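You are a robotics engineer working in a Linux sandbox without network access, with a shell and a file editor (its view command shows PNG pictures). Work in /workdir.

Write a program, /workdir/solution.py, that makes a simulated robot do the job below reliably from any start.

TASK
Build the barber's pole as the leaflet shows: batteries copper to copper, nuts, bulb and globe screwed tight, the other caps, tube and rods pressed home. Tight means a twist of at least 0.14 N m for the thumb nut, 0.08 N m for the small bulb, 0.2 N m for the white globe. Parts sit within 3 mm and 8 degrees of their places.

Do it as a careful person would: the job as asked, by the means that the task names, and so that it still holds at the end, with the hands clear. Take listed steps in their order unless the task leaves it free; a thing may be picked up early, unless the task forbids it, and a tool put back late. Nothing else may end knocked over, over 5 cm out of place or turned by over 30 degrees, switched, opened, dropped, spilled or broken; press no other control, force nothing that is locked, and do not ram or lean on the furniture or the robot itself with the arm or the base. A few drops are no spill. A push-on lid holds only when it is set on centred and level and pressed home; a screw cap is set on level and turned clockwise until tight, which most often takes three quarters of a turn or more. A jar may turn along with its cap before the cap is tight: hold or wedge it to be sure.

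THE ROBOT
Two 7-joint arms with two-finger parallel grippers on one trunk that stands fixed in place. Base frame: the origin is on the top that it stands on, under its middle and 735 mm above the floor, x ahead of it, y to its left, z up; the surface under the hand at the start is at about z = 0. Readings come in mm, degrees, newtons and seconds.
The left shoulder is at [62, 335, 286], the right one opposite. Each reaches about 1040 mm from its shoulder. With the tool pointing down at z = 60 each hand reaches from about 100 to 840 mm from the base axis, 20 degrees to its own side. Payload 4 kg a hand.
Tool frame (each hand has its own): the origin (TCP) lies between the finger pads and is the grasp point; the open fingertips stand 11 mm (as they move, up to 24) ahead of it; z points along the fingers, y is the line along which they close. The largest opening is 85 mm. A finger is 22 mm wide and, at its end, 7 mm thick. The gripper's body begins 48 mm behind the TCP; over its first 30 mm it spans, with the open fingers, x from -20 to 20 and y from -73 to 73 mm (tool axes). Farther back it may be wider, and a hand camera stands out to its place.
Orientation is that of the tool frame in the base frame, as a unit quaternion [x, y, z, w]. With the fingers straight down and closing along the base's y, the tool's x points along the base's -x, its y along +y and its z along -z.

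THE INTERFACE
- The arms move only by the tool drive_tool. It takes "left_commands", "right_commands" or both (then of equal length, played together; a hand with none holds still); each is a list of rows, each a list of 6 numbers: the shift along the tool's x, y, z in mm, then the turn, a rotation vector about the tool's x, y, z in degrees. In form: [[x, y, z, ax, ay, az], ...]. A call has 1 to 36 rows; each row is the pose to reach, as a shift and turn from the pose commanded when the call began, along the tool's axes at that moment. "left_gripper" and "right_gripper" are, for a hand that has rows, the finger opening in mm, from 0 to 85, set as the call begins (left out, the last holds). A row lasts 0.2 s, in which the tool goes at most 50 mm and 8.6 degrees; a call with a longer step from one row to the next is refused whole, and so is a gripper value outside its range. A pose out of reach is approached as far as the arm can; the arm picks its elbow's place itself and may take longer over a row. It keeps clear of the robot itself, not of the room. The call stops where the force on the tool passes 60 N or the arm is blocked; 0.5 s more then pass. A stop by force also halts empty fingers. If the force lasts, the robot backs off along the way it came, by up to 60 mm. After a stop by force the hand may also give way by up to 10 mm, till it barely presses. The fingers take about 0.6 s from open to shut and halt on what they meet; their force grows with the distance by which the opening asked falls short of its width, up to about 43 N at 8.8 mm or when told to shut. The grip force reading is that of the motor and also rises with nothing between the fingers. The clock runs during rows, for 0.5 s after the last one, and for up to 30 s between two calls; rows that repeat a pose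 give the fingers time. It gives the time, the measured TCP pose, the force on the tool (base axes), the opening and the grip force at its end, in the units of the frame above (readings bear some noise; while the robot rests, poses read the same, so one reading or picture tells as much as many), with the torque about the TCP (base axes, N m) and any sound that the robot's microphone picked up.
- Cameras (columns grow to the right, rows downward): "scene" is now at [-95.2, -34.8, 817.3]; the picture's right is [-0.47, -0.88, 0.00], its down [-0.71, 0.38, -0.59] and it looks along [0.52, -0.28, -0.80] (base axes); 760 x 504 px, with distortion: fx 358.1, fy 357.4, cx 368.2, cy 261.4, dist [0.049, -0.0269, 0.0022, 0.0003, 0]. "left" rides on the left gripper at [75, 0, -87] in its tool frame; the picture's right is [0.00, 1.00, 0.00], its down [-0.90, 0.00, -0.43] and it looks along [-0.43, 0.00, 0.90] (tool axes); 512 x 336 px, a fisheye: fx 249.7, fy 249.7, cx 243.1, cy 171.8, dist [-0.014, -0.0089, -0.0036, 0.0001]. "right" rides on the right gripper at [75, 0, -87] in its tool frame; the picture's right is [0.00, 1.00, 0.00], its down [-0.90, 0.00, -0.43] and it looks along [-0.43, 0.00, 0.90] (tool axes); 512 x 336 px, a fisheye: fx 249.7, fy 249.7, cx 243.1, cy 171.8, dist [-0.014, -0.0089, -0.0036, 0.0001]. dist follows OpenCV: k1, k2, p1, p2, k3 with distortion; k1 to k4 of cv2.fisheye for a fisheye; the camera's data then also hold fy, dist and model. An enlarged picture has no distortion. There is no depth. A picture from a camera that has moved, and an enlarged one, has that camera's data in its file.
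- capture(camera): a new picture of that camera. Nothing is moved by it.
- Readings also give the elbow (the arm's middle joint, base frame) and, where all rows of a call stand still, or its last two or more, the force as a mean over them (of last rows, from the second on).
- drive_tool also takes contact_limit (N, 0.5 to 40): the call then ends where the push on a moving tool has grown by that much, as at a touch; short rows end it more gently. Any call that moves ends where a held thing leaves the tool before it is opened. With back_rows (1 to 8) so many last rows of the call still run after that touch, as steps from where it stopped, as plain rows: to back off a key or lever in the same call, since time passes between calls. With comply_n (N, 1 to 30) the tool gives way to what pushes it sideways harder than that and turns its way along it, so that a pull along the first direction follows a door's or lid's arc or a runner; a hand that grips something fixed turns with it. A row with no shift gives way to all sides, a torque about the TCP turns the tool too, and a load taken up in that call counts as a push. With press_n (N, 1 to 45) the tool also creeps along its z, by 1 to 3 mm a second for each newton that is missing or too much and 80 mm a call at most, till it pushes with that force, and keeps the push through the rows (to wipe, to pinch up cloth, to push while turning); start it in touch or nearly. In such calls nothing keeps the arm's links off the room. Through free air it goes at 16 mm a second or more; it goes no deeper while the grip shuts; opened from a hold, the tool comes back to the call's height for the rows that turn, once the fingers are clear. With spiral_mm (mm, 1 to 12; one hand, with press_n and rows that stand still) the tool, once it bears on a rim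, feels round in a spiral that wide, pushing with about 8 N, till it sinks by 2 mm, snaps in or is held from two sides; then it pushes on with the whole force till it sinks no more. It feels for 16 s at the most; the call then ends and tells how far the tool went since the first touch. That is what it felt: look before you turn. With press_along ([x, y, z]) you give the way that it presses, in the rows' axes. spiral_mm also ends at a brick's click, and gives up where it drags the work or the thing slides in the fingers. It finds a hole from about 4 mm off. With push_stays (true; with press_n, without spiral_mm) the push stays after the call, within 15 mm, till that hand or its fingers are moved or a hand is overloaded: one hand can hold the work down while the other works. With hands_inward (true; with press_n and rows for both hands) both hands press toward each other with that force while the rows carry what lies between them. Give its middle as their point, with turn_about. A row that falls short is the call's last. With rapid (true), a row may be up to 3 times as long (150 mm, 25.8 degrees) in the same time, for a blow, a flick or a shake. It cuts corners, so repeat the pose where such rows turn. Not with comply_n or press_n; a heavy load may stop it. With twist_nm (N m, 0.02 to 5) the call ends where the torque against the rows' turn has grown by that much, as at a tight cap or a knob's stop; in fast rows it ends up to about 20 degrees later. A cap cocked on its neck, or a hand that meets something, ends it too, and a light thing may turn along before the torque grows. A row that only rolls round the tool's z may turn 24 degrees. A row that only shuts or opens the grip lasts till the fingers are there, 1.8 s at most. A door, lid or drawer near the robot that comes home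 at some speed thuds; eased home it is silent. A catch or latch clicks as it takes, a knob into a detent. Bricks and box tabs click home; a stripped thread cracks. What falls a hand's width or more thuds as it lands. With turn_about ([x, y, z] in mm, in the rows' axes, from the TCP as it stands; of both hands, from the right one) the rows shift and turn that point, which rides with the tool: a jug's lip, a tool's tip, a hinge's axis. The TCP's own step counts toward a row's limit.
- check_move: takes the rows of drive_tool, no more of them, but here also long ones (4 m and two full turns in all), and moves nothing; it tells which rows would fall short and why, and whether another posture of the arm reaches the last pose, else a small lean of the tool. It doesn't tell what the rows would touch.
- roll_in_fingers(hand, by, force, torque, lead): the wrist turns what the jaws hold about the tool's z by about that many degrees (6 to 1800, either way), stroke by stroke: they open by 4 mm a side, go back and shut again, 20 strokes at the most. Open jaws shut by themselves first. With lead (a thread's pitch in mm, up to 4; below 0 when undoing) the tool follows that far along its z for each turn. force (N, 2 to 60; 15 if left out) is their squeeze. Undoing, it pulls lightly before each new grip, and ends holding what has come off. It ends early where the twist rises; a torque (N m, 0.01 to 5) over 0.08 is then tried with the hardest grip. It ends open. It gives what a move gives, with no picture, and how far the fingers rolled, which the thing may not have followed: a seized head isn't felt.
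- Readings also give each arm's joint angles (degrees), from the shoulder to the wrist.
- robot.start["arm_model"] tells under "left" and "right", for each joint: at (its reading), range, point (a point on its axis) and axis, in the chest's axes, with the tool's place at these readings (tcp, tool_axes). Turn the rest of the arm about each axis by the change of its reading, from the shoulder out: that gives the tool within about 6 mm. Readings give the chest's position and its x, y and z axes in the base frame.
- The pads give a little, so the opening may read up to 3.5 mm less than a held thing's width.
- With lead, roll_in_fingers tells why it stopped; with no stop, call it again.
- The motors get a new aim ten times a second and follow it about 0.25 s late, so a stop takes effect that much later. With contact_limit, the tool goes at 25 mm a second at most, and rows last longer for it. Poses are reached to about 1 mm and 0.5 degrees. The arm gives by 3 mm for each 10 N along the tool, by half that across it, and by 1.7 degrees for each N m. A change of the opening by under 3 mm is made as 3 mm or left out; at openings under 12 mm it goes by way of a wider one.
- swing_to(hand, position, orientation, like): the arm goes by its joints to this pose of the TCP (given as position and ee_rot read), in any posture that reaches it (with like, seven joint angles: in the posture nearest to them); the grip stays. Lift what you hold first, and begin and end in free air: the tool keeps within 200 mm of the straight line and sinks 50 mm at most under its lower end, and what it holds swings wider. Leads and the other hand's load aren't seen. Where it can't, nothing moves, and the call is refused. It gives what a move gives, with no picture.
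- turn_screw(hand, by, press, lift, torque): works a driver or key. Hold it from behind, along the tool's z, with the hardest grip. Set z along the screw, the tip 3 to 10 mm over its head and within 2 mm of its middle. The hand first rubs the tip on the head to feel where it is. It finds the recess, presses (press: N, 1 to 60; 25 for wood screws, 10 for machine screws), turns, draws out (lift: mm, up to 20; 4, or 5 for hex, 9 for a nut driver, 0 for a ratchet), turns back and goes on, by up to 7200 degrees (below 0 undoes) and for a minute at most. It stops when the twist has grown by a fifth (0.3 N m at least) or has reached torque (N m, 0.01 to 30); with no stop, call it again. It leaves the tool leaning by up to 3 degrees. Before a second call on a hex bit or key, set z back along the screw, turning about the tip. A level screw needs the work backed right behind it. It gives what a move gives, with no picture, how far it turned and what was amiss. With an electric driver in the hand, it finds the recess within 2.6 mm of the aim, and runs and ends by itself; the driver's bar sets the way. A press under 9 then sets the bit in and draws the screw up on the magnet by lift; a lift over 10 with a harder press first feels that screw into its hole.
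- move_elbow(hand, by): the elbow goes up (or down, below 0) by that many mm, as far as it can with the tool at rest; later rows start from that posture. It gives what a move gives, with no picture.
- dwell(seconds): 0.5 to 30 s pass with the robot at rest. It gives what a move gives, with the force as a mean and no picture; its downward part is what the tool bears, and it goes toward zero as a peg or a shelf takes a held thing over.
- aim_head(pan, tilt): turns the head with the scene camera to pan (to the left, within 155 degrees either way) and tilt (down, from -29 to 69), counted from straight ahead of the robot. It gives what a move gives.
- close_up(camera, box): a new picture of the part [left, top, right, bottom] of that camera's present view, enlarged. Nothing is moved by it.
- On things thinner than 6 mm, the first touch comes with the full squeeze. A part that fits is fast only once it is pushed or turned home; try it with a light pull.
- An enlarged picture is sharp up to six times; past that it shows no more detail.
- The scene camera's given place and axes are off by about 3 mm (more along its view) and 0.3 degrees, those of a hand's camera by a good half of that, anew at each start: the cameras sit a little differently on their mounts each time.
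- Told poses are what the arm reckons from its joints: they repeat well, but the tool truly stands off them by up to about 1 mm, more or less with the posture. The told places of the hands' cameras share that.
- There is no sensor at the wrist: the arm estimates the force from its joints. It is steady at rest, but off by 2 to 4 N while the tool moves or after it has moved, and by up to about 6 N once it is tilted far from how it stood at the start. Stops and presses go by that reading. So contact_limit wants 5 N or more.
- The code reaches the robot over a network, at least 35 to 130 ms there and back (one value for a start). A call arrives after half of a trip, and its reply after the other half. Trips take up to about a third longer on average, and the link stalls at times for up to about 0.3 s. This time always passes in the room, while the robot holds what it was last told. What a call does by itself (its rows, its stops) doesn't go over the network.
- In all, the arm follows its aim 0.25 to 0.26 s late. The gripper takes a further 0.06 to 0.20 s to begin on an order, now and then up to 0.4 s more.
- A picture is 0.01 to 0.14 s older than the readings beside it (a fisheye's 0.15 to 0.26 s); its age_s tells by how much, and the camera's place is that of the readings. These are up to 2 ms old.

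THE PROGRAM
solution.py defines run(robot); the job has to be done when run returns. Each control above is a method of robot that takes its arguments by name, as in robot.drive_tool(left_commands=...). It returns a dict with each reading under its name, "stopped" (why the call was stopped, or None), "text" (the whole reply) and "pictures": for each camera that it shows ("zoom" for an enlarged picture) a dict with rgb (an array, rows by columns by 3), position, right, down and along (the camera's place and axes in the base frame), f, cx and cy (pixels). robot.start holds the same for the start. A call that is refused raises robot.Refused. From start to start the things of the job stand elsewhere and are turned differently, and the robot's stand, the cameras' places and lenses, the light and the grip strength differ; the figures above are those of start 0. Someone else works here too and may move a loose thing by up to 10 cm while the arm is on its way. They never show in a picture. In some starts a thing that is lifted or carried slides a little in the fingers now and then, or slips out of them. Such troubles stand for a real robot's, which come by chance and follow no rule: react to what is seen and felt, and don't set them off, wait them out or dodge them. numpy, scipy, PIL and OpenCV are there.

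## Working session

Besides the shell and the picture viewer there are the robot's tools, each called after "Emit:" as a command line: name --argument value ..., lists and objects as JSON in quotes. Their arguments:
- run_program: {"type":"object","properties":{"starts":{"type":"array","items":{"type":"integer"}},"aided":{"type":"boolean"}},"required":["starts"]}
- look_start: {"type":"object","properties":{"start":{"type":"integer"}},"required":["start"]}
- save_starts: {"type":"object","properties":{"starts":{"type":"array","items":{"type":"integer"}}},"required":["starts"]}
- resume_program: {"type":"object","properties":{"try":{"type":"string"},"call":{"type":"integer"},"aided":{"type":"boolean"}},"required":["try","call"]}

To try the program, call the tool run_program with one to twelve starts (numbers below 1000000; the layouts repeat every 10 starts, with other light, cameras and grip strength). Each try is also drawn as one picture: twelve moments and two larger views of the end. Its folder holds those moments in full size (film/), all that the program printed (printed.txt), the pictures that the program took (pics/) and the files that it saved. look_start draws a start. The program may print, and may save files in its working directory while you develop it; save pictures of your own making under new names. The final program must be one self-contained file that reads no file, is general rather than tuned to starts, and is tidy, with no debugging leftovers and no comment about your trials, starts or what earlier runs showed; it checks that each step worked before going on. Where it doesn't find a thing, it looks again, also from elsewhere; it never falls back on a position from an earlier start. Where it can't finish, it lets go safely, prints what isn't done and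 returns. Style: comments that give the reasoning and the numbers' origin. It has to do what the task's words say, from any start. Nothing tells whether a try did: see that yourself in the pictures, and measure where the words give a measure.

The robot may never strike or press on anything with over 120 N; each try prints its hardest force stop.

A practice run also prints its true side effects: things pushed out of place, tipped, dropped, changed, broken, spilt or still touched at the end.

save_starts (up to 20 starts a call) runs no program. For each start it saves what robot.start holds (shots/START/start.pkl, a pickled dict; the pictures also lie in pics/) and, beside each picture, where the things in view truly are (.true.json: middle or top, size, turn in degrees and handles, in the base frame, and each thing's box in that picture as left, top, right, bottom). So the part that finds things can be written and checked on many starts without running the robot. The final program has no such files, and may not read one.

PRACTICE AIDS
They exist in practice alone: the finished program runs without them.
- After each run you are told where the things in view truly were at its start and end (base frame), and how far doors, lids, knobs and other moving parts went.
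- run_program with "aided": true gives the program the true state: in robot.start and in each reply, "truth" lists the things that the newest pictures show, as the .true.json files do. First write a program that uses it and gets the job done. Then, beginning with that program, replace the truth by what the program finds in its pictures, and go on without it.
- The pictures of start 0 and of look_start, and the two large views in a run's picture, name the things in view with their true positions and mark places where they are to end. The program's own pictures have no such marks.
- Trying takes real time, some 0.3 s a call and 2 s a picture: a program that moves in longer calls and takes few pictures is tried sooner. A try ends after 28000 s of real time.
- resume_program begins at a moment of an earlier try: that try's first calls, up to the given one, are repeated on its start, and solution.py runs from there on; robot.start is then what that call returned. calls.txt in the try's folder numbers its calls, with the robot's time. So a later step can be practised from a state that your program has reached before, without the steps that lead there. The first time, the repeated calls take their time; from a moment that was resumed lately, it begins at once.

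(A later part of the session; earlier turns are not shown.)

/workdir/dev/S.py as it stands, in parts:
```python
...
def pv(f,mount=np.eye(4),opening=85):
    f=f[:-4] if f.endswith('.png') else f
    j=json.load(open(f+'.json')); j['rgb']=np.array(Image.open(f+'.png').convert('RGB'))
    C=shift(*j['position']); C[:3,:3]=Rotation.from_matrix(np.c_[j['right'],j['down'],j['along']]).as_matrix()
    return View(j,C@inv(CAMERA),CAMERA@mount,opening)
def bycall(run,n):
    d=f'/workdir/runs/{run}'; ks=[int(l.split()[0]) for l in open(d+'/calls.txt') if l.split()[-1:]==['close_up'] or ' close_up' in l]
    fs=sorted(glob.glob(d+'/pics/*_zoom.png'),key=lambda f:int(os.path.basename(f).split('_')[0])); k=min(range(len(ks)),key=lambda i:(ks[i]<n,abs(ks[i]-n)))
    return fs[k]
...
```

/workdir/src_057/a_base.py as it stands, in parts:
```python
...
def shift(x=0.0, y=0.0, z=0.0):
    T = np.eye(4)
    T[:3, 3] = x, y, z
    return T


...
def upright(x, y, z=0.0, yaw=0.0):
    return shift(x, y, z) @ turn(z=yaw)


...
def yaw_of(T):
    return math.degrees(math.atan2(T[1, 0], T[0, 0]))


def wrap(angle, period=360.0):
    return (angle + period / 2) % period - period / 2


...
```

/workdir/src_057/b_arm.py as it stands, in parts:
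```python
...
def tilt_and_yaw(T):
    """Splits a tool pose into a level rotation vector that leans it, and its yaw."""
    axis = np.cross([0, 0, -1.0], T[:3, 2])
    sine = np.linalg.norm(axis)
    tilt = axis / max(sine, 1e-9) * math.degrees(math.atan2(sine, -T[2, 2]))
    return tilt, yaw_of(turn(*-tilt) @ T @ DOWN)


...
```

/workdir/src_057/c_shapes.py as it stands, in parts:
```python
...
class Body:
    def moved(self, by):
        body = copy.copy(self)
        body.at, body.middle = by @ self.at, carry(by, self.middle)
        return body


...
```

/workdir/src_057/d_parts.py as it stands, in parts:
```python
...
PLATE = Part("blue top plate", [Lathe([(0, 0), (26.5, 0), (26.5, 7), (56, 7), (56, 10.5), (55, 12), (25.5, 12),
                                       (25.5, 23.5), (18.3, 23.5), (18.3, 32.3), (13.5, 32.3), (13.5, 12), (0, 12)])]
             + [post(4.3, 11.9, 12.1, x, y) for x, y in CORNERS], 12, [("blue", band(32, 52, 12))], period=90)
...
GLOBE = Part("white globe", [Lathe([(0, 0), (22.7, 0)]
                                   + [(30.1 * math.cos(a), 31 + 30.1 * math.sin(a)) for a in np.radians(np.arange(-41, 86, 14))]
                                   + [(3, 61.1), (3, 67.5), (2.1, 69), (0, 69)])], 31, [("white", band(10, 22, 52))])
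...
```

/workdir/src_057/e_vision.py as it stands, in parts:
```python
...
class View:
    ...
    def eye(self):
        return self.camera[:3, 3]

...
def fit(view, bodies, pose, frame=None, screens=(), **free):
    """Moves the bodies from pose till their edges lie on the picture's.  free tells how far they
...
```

```bash
cd /workdir/dev; awk '$1>=600{printf "%s:%s%s ",$1,$2,($4=="drive_tool"?"":($4=="close_up"?"C":$4)); if(NR%14==0)print ""}' ../runs/057_start76/calls.txt | tail -16; cat > /tmp/v.py <<'E'
exec(open('S.py').read())
def series(run,x,y,yaw,a,b):
    ks=[int(l.split()[0]) for l in open(f'/workdir/runs/{run}/calls.txt') if 'close_up' in l and a<=int(l.split()[0])<=b]
    P=upright(x,y,199,yaw)
    for n in ks:
        v=pv(bycall(run,n),opening=69)
        if np.hypot(*(v.eye[:2]-[x,y]))>130 or v.eye[2]<300: continue
        scr=[bd.moved(shift(z=28)) for bd in GLOBE.bodies] if n>a+12 else []
        T,s=fit(v,PLATE.bodies,P,screens=scr,x=5,y=5,z=2,az=4)
        print(run,n,'%.2f'%s,(T-P)[:3,3].round(1),'yaw %.2f'%wrap(yaw_of(T)-yaw),'tool',(v.tool[:3,3]-P[:3,3]).round(1),'%.0f'%tilt_and_yaw(v.tool)[1])
series('057_start78',448,-191,135,575,865)
series('057_start77',371,-171,126,556,676)
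E
PYTHONPATH=.:$PYTHONPATH python /tmp/v.py
```

```text
600:1330.3C 601:1332.0 602:1332.0C 
603:1333.7 604:1333.8C 605:1335.4 606:1340.7 607:1345.9 608:1346.0C 609:1351.5 610:1356.7 611:1356.8C 612:1358.4 613:1358.5C 614:1360.1 615:1360.1C 616:1365.6 
617:1370.8 618:1370.9C 619:1376.4 620:1377.4 621:1378.1 622:1381.3 623:1382.0 624:1382.8 625:1383.5 626:1384.3 627:1385.1 628:1385.8 629:1386.6 630:1387.3 
631:1389.5 632:1389.5C 633:1391.0 634:1392.1 635:1392.9 636:1393.7 637:1394.5 638:1395.2 639:1396.1 640:1396.9 641:1397.7 642:1398.5 643:1399.2 644:1400.6 
645:1401.3 646:1402.1 647:1404.3 648:1405.0 649:1405.8 650:1406.5 651:1407.3 652:1408.0 653:1408.8 654:1409.5 655:1410.3 656:1412.4 657:1412.5C 658:1413.9 
659:1415.0 660:1415.8 661:1416.7 662:1417.5 663:1418.3 664:1419.1 665:1419.8 666:1420.6 667:1421.4 668:1422.2 669:1423.7 670:1424.7 671:1426.6 672:1429.2 
673:1436.8 674:1438.5 675:1438.6C 676:1441.2 677:1441.3C 678:1445.4 679:1445.4C 680:1447.1move_elbow 681:1449.7 682:1449.7C 683:1453.1 684:1454.6 685:1454.6C 686:1455.7 
687:1456.8move_elbow 688:1465.1 689:1467.3 690:1474.8 691:1483.0 692:1486.0 693:1487.1 694:1487.2C 695:1487.5C 696:1491.1 697:1493.1 698:1494.1 699:1494.8 700:1499.1 
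701:1499.1C 702:1500.8 703:1500.8C 704:1506.5 705:1512.3 706:1512.3C 707:1518.1 708:1523.7 709:1523.7C 710:1529.5 711:1530.5 712:1531.2 713:1535.4 714:1535.5C 
715:1537.6 716:1539.2 717:1540.1 718:1540.2C 719:1542.0 720:1543.5 721:1544.5 722:1544.5C 723:1546.5 724:1548.0 725:1549.0 726:1549.0C 727:1550.8 728:1552.4 
729:1553.3 730:1553.4C 731:1554.8 732:1556.4 733:1557.3 734:1558.5 735:1560.4 736:1563.0 737:1570.5 738:1572.3 739:1572.3C 740:1575.2 741:1575.3C 742:1580.4 
743:1580.4C 744:1582.5move_elbow 745:1585.5 746:1585.5C 747:1587.8 748:1589.0 749:1589.0C 750:1590.0 751:1598.3 752:1601.9 753:1609.5 754:1617.6 755:1620.4 756:1621.5 
757:1621.6C 758:1621.9C 759:1623.2 760:1625.7 761:1627.5 762:1628.2 763:1630.0 764:1630.7 765:1631.5 766:1632.8 767:1633.8 768:1635.8 769:1638.3 770:1645.9 
771:1647.6 772:1647.7C 773:1651.2 774:1651.3C 775:1653.4 776:1654.7 777:1658.2 778:1658.3C 779:1662.1 780:1662.2C 781:1664.7 782:1666.2 783:1666.2C 784:1667.5 
785:1675.2 786:1675.2C 787:1675.6C 788:1677.0 789:1678.9 790:1678.9C 791:1680.2 792:1682.0 793:1682.9 794:1685.6 795:1686.5 796:1688.3 797:1688.4C 798:1689.3 
799:1694.5 057_start78 579 0.59 [-1.3 -1.7  0.4] yaw -0.12 tool [  0.6   0.5 121.6] 155
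057_start78 581 0.58 [-1.5 -0.9  1.4] yaw 0.39 tool [-42.5  62.  136. ] 125
057_start78 597 0.73 [-1.7 -0.6  1.7] yaw 0.04 tool [  0.5   0.6 130.6] 115
057_start78 598 0.68 [-1.7 -0.6  1.8] yaw 0.08 tool [  0.5   0.6 130.7] 115
057_start78 604 0.70 [2.8 1.5 2. ] yaw -0.63 tool [ 0.1  0.9 65.3] -53
057_start78 606 0.69 [2.8 1.5 1.9] yaw -0.52 tool [ 0.   0.9 65.3] -53
057_start78 608 0.68 [3.  1.4 1.3] yaw -0.10 tool [ 1.1 -0.2 65. ] -53
057_start78 611 0.69 [2.6 1.7 1.8] yaw -0.30 tool [ 1.  -0.1 62.9] -52
057_start78 613 0.67 [2.8 1.5 1.7] yaw 0.27 tool [ 1.1 -0.1 62.9] -52
057_start78 616 0.70 [3.  1.4 1.8] yaw 0.43 tool [ 1.5  0.2 61.2] -53
057_start78 621 0.68 [3.  0.5 1.4] yaw 0.11 tool [ 0.   0.4 61.6] -79
057_start78 623 0.70 [3.3 0.6 1.9] yaw 0.47 tool [ 1.3  0.4 61.9] -79
057_start78 627 0.69 [3.4 0.1 1.9] yaw 0.40 tool [ 1.   0.  62.3] -85
057_start78 631 0.67 [ 3.1 -0.1  2.2] yaw 0.33 tool [ 0.7 -0.  61.2] -92
057_start78 635 0.68 [ 3.  -0.1  2.1] yaw 0.33 tool [ 0.7  0.3 61.5] -97
057_start78 639 0.68 [ 3.  -0.4  1.6] yaw -0.32 tool [ 0.8  0.4 61.6] -104
057_start78 643 0.65 [ 2.8 -0.8  1.6] yaw -1.21 tool [ 0.7  0.2 61.7] -109
057_start78 647 0.64 [ 2.7 -0.8  2.1] yaw -1.73 tool [ 0.7  0.4 61.6] -115
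057_start78 656 0.70 [ 2.7 -1.4  0.9] yaw -2.20 tool [  0.7   0.2 137.5] -122
057_start78 730 0.67 [ 1.5 -2.2  0.8] yaw -0.14 tool [-71.3 -20.  195.5] -165
057_start78 747 0.73 [ 1.3 -2.2  1.5] yaw -0.34 tool [ 1.500e+00 -1.000e-01  1.381e+02] -165
057_start78 748 0.16 [ 1.4 -2.3  1.5] yaw -0.93 tool [ 1.500e+00 -1.000e-01  1.381e+02] -165
057_start78 767 0.11 [ 2.3 -2.2  3.1] yaw 1.09 tool [ -0.2   0.5 157.1] -165
057_start78 845 0.76 [ 2.9 -1.7  1.6] yaw 0.06 tool [ -6.3  -6.2 155.3] -135
057_start77 557 0.59 [-1.3 -0.5 -0.3] yaw -0.74 tool [-75.3   5.5 136.1] 175
057_start77 577 0.74 [-1.5 -0.3 -0.6] yaw -0.67 tool [ -1.2  -1.  130.9] 176
057_start77 578 0.67 [-1.4 -0.2 -0.8] yaw -0.51 tool [ -1.2  -1.  130.9] 176
057_start77 584 0.71 [-0.1 -0.8 -0.6] yaw -0.78 tool [-1.2  0.5 68.3] -45
057_start77 586 0.71 [-0.4 -0.9 -0.7] yaw -0.70 tool [-1.5 -0.6 68.2] -45
057_start77 588 0.72 [-0.4 -0.7 -0.9] yaw -0.69 tool [-0.5 -0.4 68. ] -45
057_start77 591 0.73 [-0.2 -0.9 -0.7] yaw -0.75 tool [-0.7 -0.5 66.5] -45
057_start77 594 0.72 [-0.5 -0.7 -0.4] yaw -0.75 tool [-0.8 -0.  64.5] -45
057_start77 599 0.68 [-0.6 -1.  -0.5] yaw -0.80 tool [-1.1 -0.3 61.9] -73
057_start77 603 0.64 [-0.4 -1.  -0.5] yaw -0.73 tool [-0.6 -0.3 62. ] -78
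057_start77 607 0.68 [-0.7 -1.2 -0.4] yaw -0.59 tool [-0.9 -0.4 62.1] -84
057_start77 611 0.67 [-0.9 -1.1 -0.6] yaw -0.63 tool [-0.9 -0.3 62.1] -90
057_start77 621 0.70 [-1.2 -1.  -1.2] yaw -1.51 tool [ -1.   -0.7 137.2] -96
057_start77 623 0.68 [-1.1 -0.7 -0.7] yaw -1.76 tool [-20.  -72.8 195.2] -105
057_start77 641 0.68 [-1.3 -1.  -0.7] yaw -1.94 tool [ -1.5  -0.4 138. ] -105
057_start77 642 0.13 [-1.2 -0.5 -0.2] yaw 5.17 tool [ -1.5  -0.4 138. ] -105
057_start77 654 0.13 [-1.4 -1.  -1.2] yaw -1.79 tool [ -1.7  -0.6 154.9] -105
057_start77 656 0.76 [-1.8 -0.6 -0.7] yaw -2.08 tool [ -9.3  -6.3 154.4] -146
```

```bash
cd /workdir; for r in runs/05[2-5]_*; do echo $r; grep -h "wound\|  held\|centre\|HEARD" $r/log.txt 2>/dev/null | tail -34 | cut -c1-190; done 2>/dev/null | head -150; cd dev; cat > /tmp/v2.py <<'E'
exec(open('/tmp/v.py').read().split("series('057_start78'")[0])
series('057_start76',413,-183,134,690,799)
E
PYTHONPATH=.:$PYTHONPATH python /tmp/v2.py
```

```text
runs/052_start72
runs/053_start71
  centre 0.69 -0.01 0.35 [ 0.74 -0.05 -0.04] -0.1
  centre 0.69 0.21 0.28 [ 0.46 -0.02 -0.24] -0.1
  centre 0.68 0.45 0.32 [ 0.6  -0.18 -0.24] -0.1
  centre 0.67 0.37 0.32 [ 0.62 -0.18 -0.3 ] -0.0
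  centre 0.68 -0.47 0.03 [ 0.49 -0.17 -0.31] -0.0
  centre 0.68 -0.19 -0.24 [ 0.66 -0.05 -0.29] -0.0
  centre 0.69 0.25 -0.06 [ 0.31  0.04 -0.3 ] -0.1
  centre 0.69 0.64 -0.07 [ 0.3  -0.08 -0.36] -0.1
  centre 0.69 0.62 -0.07 [ 0.28 -0.07 -0.3 ] -0.1
  centre 0.70 -0.26 0.41 [ 0.39 -0.1  -0.52] -0.1
  centre 0.69 1.06 0.12 [ 0.22 -0.09 -0.25] -0.2
  centre 0.69 0.17 -0.12 [ 0.42 -0.13 -0.56] -0.1
  centre 0.68 0.48 -0.49 [ 0.33 -0.2  -0.31] -0.2
  centre 0.68 0.45 -0.47 [ 0.3  -0.28 -0.37] -0.2
  centre 0.69 -0.47 0.05 [ 0.49 -0.16 -0.48] -0.1
  centre 0.68 0.25 -0.60 [ 0.31 -0.21 -0.44] -0.2
  centre 0.68 -0.66 -0.09 [ 0.3  -0.2  -0.36] -0.2
  centre 0.69 0.62 0.28 [ 0.37 -0.23 -0.44] -0.2
  centre 0.69 -0.23 0.10 [ 0.32 -0.11 -0.5 ] -0.2
  centre 0.69 0.39 -0.06 [ 0.15  0.03 -0.42] -0.2
  centre 0.68 0.31 -0.10 [ 0.37 -0.   -0.55] -0.3
  centre 0.69 -0.29 -0.12 [ 0.27 -0.13 -0.38] -0.2
  centre 0.70 0.69 -0.03 [ 0.04  0.06 -0.62] -0.4
  centre 0.70 0.70 0.13 [ 0.05  0.13 -0.35] -1.0
  centre 0.72 0.27 -0.85 [ 0.12  0.05 -0.38] -0.3
  centre 0.72 -0.57 -0.33 [ 0.29  0.26 -0.48] -0.4
runs/054_start71
  centre 0.67 0.66 -0.20 [ 0.47 -0.1  -0.37] -0.3
  centre 0.68 -0.17 0.22 [ 0.54 -0.18 -0.33] -0.2
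  centre 0.67 -0.19 0.17 [ 0.31 -0.13 -0.19] -0.2
  centre 0.68 0.12 0.62 [ 0.53 -0.08 -0.39] -0.3
  centre 0.68 -0.41 -0.44 [ 0.4  -0.24 -0.34] -0.2
  centre 0.68 0.10 0.51 [ 0.31 -0.09 -0.15] -0.3
  centre 0.68 -0.36 -0.36 [ 0.45 -0.26 -0.21] -0.2
  centre 0.66 0.19 -0.29 [ 0.19 -0.19 -0.41] -0.2
  centre 0.65 0.78 -0.14 [ 0.19 -0.24 -0.21] -0.3
  centre 0.65 0.75 -0.29 [ 0.16 -0.29 -0.31] -0.1
  centre 0.65 -0.53 -0.70 [ 0.28 -0.1  -0.43] -0.2
  centre 0.65 -0.07 0.23 [ 0.24 -0.07 -0.35] -0.3
  centre 0.66 -0.31 -0.28 [ 0.2  -0.28 -0.12] -0.4
  centre 0.65 2.06 0.16 [ 0.27 -0.24 -0.46] -0.5
  centre 0.65 0.85 -0.26 [ 0.36 -0.37 -0.35] -0.3
  centre 0.65 -0.09 0.28 [ 0.22 -0.32 -0.45] -0.3
  centre 0.70 -0.16 -0.19 [ 0.15 -0.09 -0.33] -0.2
  centre 0.70 -0.11 -0.27 [ 0.2  -0.07 -0.3 ] -0.0
  centre 0.66 0.88 -0.01 [ 0.29 -0.01 -0.47] -0.3
  centre 0.65 -0.01 0.39 [ 0.4  -0.31 -0.22] -0.3
  centre 0.68 0.86 -0.54 [ 0.5  -0.31 -0.71] 0.1
  centre 0.66 0.48 0.78 [ 0.62 -0.09 -0.47] 0.2
  centre 0.66 -0.01 -0.13 [ 0.63 -0.5  -0.49] 0.2
  centre 0.66 -0.45 -0.34 [ 0.39 -0.42 -0.35] 0.1
  centre 0.66 -0.37 -0.27 [ 0.48 -0.34 -0.34] 0.2
  centre 0.67 0.15 -0.40 [ 0.8  -0.37 -0.53] 0.2
  centre 0.68 0.41 -0.30 [ 0.35 -0.37 -0.47] 0.2
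  centre 0.67 0.54 -0.40 [ 0.39 -0.48 -0.46] 0.1
  centre 0.67 -0.36 0.10 [ 0.49 -0.28 -0.4 ] 0.2
  centre 0.67 0.00 0.04 [ 0.45 -0.33 -0.24] 0.2
  centre 0.66 0.06 0.01 [ 0.41 -0.36 -0.38] 0.1
  centre 0.68 0.10 0.06 [ 0.45 -0.31 -0.3 ] 0.0
  centre 0.69 -0.33 -0.33 [ 0.21 -0.3  -0.33] -0.1
   HEARD pop, pop, pop, pop #833
runs/055_start73
  centre 0.68 0.06 0.36 [ 0.13  0.31 -0.41] -0.1
  centre 0.69 0.49 0.30 [ 0.36  0.05 -0.35] -0.2
  centre 0.70 0.48 0.26 [ 0.34  0.01 -0.32] -0.1
  centre 0.69 -0.78 -0.44 [ 0.39  0.11 -0.18] -0.1
  centre 0.70 0.04 0.03 [ 0.21 -0.02 -0.07] -0.1
  centre 0.70 0.46 0.45 [ 0.23  0.3  -0.45] -0.1
  centre 0.69 -0.33 -0.07 [ 0.44  0.28 -0.04] -0.1
  centre 0.70 -0.50 0.05 [ 0.27  0.2  -0.16] -0.2
  centre 0.70 -0.43 0.03 [ 0.24  0.18 -0.12] -0.2
  centre 0.68 -0.41 0.23 [ 0.26  0.28 -0.07] -0.3
  centre 0.68 -0.15 0.31 [ 0.12  0.16 -0.09] -0.7
  centre 0.70 2.14 -0.37 [ 0.01  0.08 -0.24] -0.1
  centre 0.68 0.68 -0.00 [-0.15 -0.05 -0.35] -0.2
  centre 0.67 0.68 -0.00 [-0.15 -0.05 -0.28] -0.2
  centre 0.69 -0.27 0.27 [ 0.1   0.02 -0.26] -0.1
  centre 0.69 1.07 0.13 [ 0.82 -0.02 -0.55] 0.1
  centre 0.69 -0.05 -0.59 [ 0.8   0.07 -0.41] 0.1
  centre 0.70 0.21 0.34 [ 0.95 -0.21 -0.1 ] 0.1
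  centre 0.70 -0.04 0.27 [ 0.81  0.02 -0.56] 0.1
  centre 0.71 0.29 0.10 [ 0.94 -0.25 -0.14] 0.1
  centre 0.70 1.03 0.31 [ 0.78 -0.04 -0.2 ] 0.3
  centre 0.69 -0.20 -0.31 [ 0.75 -0.16 -0.36] 0.1
  wound 6 #714 Tz 0.45 F 0 2 1 p 406.0 -202.6 261.0 w 58.8 g 32.5 L -0 -1 -3 T0.51 tu(y121 t0 z46)  
    held 0.24 #715 Tz 0.21 F 1 1 1 p 406.0 -202.6 260.9 w 69.7 g 0.0 L -0 -1 -3 T0.58 tu(y121 t0 z46)  
  centre 0.69 0.24 -0.16 [ 0.69 -0.11 -0.31] 0.3
  wound 6 #718 Tz 0.33 F 1 -0 1 p 406.0 -202.6 261.0 w 58.8 g 27.1 L 0 -0 -3 T0.47 tu(y121 t0 z46)  
    held 0.26 #719 Tz 0.07 F 1 -0 0 p 406.0 -202.6 261.0 w 68.7 g 0.0 L 0 -1 -3 T0.61 tu(y121 t0 z46)  
  centre 0.72 0.23 -0.16 [ 0.68 -0.11 -0.23] 0.3
  wound 6 #722 Tz 0.35 F 2 1 1 p 406.0 -202.6 261.1 w 58.8 g 26.1 L 0 -1 -3 T0.52 tu(y121 t0 z46)  
    held 0.25 #723 Tz 0.10 F 2 2 1 p 406.0 -202.7 261.0 w 68.7 g 0.2 L 0 -1 -3 T0.65 tu(y121 t0 z46)  
runs/055_start74
runs/055_start75
  centre 0.69 0.26 -0.49 [ 0.15 -0.3  -0.1 ] -0.5
  centre 0.70 0.27 -0.56 [ 0.16 -0.26 -0.26] 0.0
  centre 0.70 0.28 -0.55 [ 0.16 -0.26 -0.23] -0.1
  centre 0.71 -0.34 0.67 [ 0.15 -0.53 -0.46] 0.1
  centre 0.69 0.34 -0.26 [ 0.12 -0.37 -0.21] -0.6
  centre 0.70 0.02 0.23 [-0.2  -0.28 -0.3 ] 0.1
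  centre 0.69 0.03 0.26 [ 0.12 -0.55 -0.24] 0.0
  centre 0.69 0.03 -0.19 [ 0.22 -0.39 -0.29] -0.0
  centre 0.71 0.19 -0.10 [-0.42 -0.31  0.14] 0.1
  centre 0.69 1.42 -0.01 [-0.4  -0.22 -0.52] -0.1
  centre 0.71 1.41 -0.08 [-0.4  -0.29 -0.32] -0.5
  centre 0.69 0.49 0.17 [-0.32 -0.23 -0.4 ] 0.2
  centre 0.69 -0.46 0.51 [ 0.03 -0.1  -0.01] -0.5
  centre 0.70 0.57 -0.12 [ 0.4  -0.12 -0.19] -0.6
  centre 0.71 0.60 -0.14 [ 0.43 -0.14 -0.55] 0.1
  centre 0.72 -0.36 0.12 [ 0.37 -0.28 -0.43] 0.2
  centre 0.70 -0.01 -0.49 [ 0.42 -0.29 -0.1 ] -0.7
  centre 0.69 -0.07 0.10 [ 0.16 -0.29 -0.14] -0.6
  centre 0.72 0.13 0.10 [ 0.16 -0.2  -0.33] 0.2
  wound 6 #624 Tz 0.23 F 1 1 -1 p 480.5 -215.4 261.6 w 57.5 g 25.3 L -2 -2 -2 T0.14 tu(y152 t0 z46)  
    held 0.18 #625 Tz 0.05 F 1 1 -1 p 480.5 -215.6 261.5 w 69.5 g 0.1 L -2 -2 -3 T0.18 tu(y153 t0 z46)  
  centre 0.70 -0.17 0.25 [ 0.06 -0.25 -0.06] 0.4
  wound 6 #628 Tz 0.24 F 1 1 -0 p 480.4 -215.6 261.5 w 57.5 g 28.4 L -2 -1 -3 T0.10 tu(y152 t0 z46)  
    held 0.29 #629 Tz -0.05 F 1 1 -0 p 480.4 -215.6 261.5 w 69.5 g 0.0 L -2 -2 -3 T0.21 tu(y153 t0 z46)  
  centre 0.70 -0.06 0.25 [ 0.07 -0.25 -0.28] -0.1
  wound 6 #632 Tz 0.36 F 1 1 0 p 480.3 -215.6 261.6 w 57.5 g 32.9 L -1 -1 -2 T0.04 tu(y152 t0 z46)  
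    held 0.37 #633 Tz -0.01 F 1 1 0 p 480.3 -215.5 261.6 w 69.5 g 0.1 L -2 -2 -3 T0.21 tu(y153 t0 z46)  
  centre 0.71 -0.11 0.23 [-0.08 -0.17 -0.25] -0.1
  wound 6 #636 Tz 0.36 F 0 1 -0 p 480.3 -215.6 261.8 w 58.0 g 33.4 L -1 -1 -2 T0.00 tu(y152 t0 z46)  
    held 0.41 #637 Tz -0.05 F 0 1 -1 p 480.2 -215.5 261.7 w 68.8 g 0.1 L -2 -2 -3 T0.21 tu(y152 t0 z46)  
057_start76 694 0.53 [ 1.3  0.3 -1.7] yaw 0.45 tool [ -1.6   0.3 132.2] 145
057_start76 695 0.47 [ 1.4  0.2 -1.3] yaw 0.38 tool [ -1.6   0.2 132.2] 145
057_start76 701 0.33 [-2.9 -0.4 -1.4] yaw 0.23 tool [-1.1 -1.3 68.3] -50
057_start76 703 0.69 [-3.  -0.6 -1.4] yaw 0.29 tool [-1.2 -0.4 68.3] -50
057_start76 706 0.68 [-2.9 -0.2 -1.5] yaw 0.21 tool [-1.  -0.1 66.5] -49
057_start76 709 0.67 [-3.  -0.3 -1.4] yaw 0.27 tool [-1.3 -0.5 63.9] -50
057_start76 714 0.66 [-2.5  0.4 -1.3] yaw 0.41 tool [-1.  -0.3 62. ] -76
057_start76 718 0.65 [-2.6  0.6 -1.2] yaw 0.80 tool [-1.  -0.3 62.1] -82
057_start76 722 0.67 [-2.4  1.  -1.2] yaw 0.63 tool [-0.8 -0.  62.3] -88
057_start76 726 0.65 [-2.1  0.9 -1.4] yaw 0.45 tool [-0.7 -0.2 62.2] -95
057_start76 730 0.68 [-2.   1.  -1.4] yaw 0.34 tool [-1.2 -0.8 61.8] -100
057_start76 739 0.68 [-2.2  1.2 -1.8] yaw -0.16 tool [ -1.2  -0.2 137.3] -106
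057_start76 741 0.68 [-2.5  1.1 -1.6] yaw -0.67 tool [-20.5 -73.  195.6] -105
057_start76 757 0.68 [-2.5  1.1 -1.2] yaw -0.62 tool [ -1.1  -0.5 139.3] -96
057_start76 758 0.14 [-2.6  1.2 -1. ] yaw 3.74 tool [ -1.2  -0.5 139.3] -96
057_start76 772 0.09 [-2.6  0.9 -1.2] yaw 0.61 tool [ -4.4  -1.9 156.4] -96
057_start76 774 0.70 [-1.1  1.6 -1.8] yaw -0.84 tool [ -7.3  -7.7 155.1] -136
```

```bash
cd /workdir; ls -d runs/04* runs/05*; for r in runs/052_start72 runs/053_start71 runs/054_start71; do echo $r; grep -h "Tz" $r/log.txt | tail -28 | cut -c1-170; done; tail -50 x/e30.py
```

```text
runs/040_start61
runs/041_start61
runs/042_start62
runs/043_start61
runs/044_start61
runs/045_start61
runs/046_start61
runs/047_start61
runs/048_start62
runs/048_start64
runs/048_start65
runs/049_start66
runs/049_start67
runs/049_start68
runs/050_start63
runs/050_start65
runs/050_start69
runs/051_start70
runs/051_start71
runs/051_start72
runs/052_start72
runs/053_start71
runs/054_start71
runs/055_start73
runs/055_start74
runs/055_start75
runs/056_start71
runs/056_start73
runs/056_start75
runs/057_start76
runs/057_start77
runs/057_start78
runs/052_start72
runs/053_start71
   45: Tz 0.05 #509 z 274.1 F 19 w 22.8 g 29  
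   45: Tz 0.09 #543 z 275.3 F 18 w 22.4 g 30  
   45: Tz 0.08 #574 z 272.4 F 14 w 22.8 g 33  
   45: Tz 0.03 #607 z 274.9 F 12 w 22.8 g 28  
   45: Tz -0.11 #642 z 274.6 F 10 w 22.8 g 27  
   45: Tz 0.01 #670 z 275.4 F 2 w 22.8 g 30  
   45: Tz 0.04 #698 z 274.8 F 19 w 22.8 g 27  
   45: Tz -0.02 #727 z 274.5 F 24 w 22.8 g 30  
runs/054_start71
def run(robot):
    np.set_printoptions(suppress=True)
    b=restore(robot,18); arm=b.arm; globe=b.things[18]; globe.built=False; plate=b.built(PLATE)[0]
    ax=np.array([436.2,-247.8,0])
    def see(tag):
        view = b.eyes.picture(carry(plate.pose, [0, 0, 20]), 62)
        screens = b.screens(plate.pose, plate) + [body.moved(inv(plate.pose) @ globe.pose) for body in GLOBE.bodies]
        pose, score = fit(view, PLATE.bodies, plate.pose, screens=screens, x=2.5, y=2.5, z=1.5, az=3)
        top(arm,'%s lt %.2f [%.1f %.1f %.1f]'%(tag,b.left.twist(ax),*(pose-plate.pose)[:2,3],wrap(yaw_of(pose)-yaw_of(plate.pose))))
    for force in (20,0):
        arm.roll(wrist_roll(arm.pose)-20,grip=69); b.centre(globe); see('open')
        arm.fingers(49); see('grip')
        if force:
            inward=SHOULDER-arm.pose[:3,3]; inward[2]=0; inward/=np.linalg.norm(inward)
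            arm.play([arm.aim]*5,press_n=force,press_along=(arm.aim[:3,:3].T@([0,0,-1]+0.12*inward)).tolist()); see('press')
        tz=[]
        for k in range(16):
            arm.call('drive_tool',right_commands=[[0,0,0,0,0,1.0]]); see('+%d'%(k+1)); tz.append(arm.now['right_ft_torque'][2])
            if arm.loose or np.mean(tz[-2:])>0.62: break
        if arm.loose: break
        arm.call('drive_tool',right_commands=[[0,0,0,0,0,-2.0]]); b.ease(); arm.fingers(69); see('off')
```

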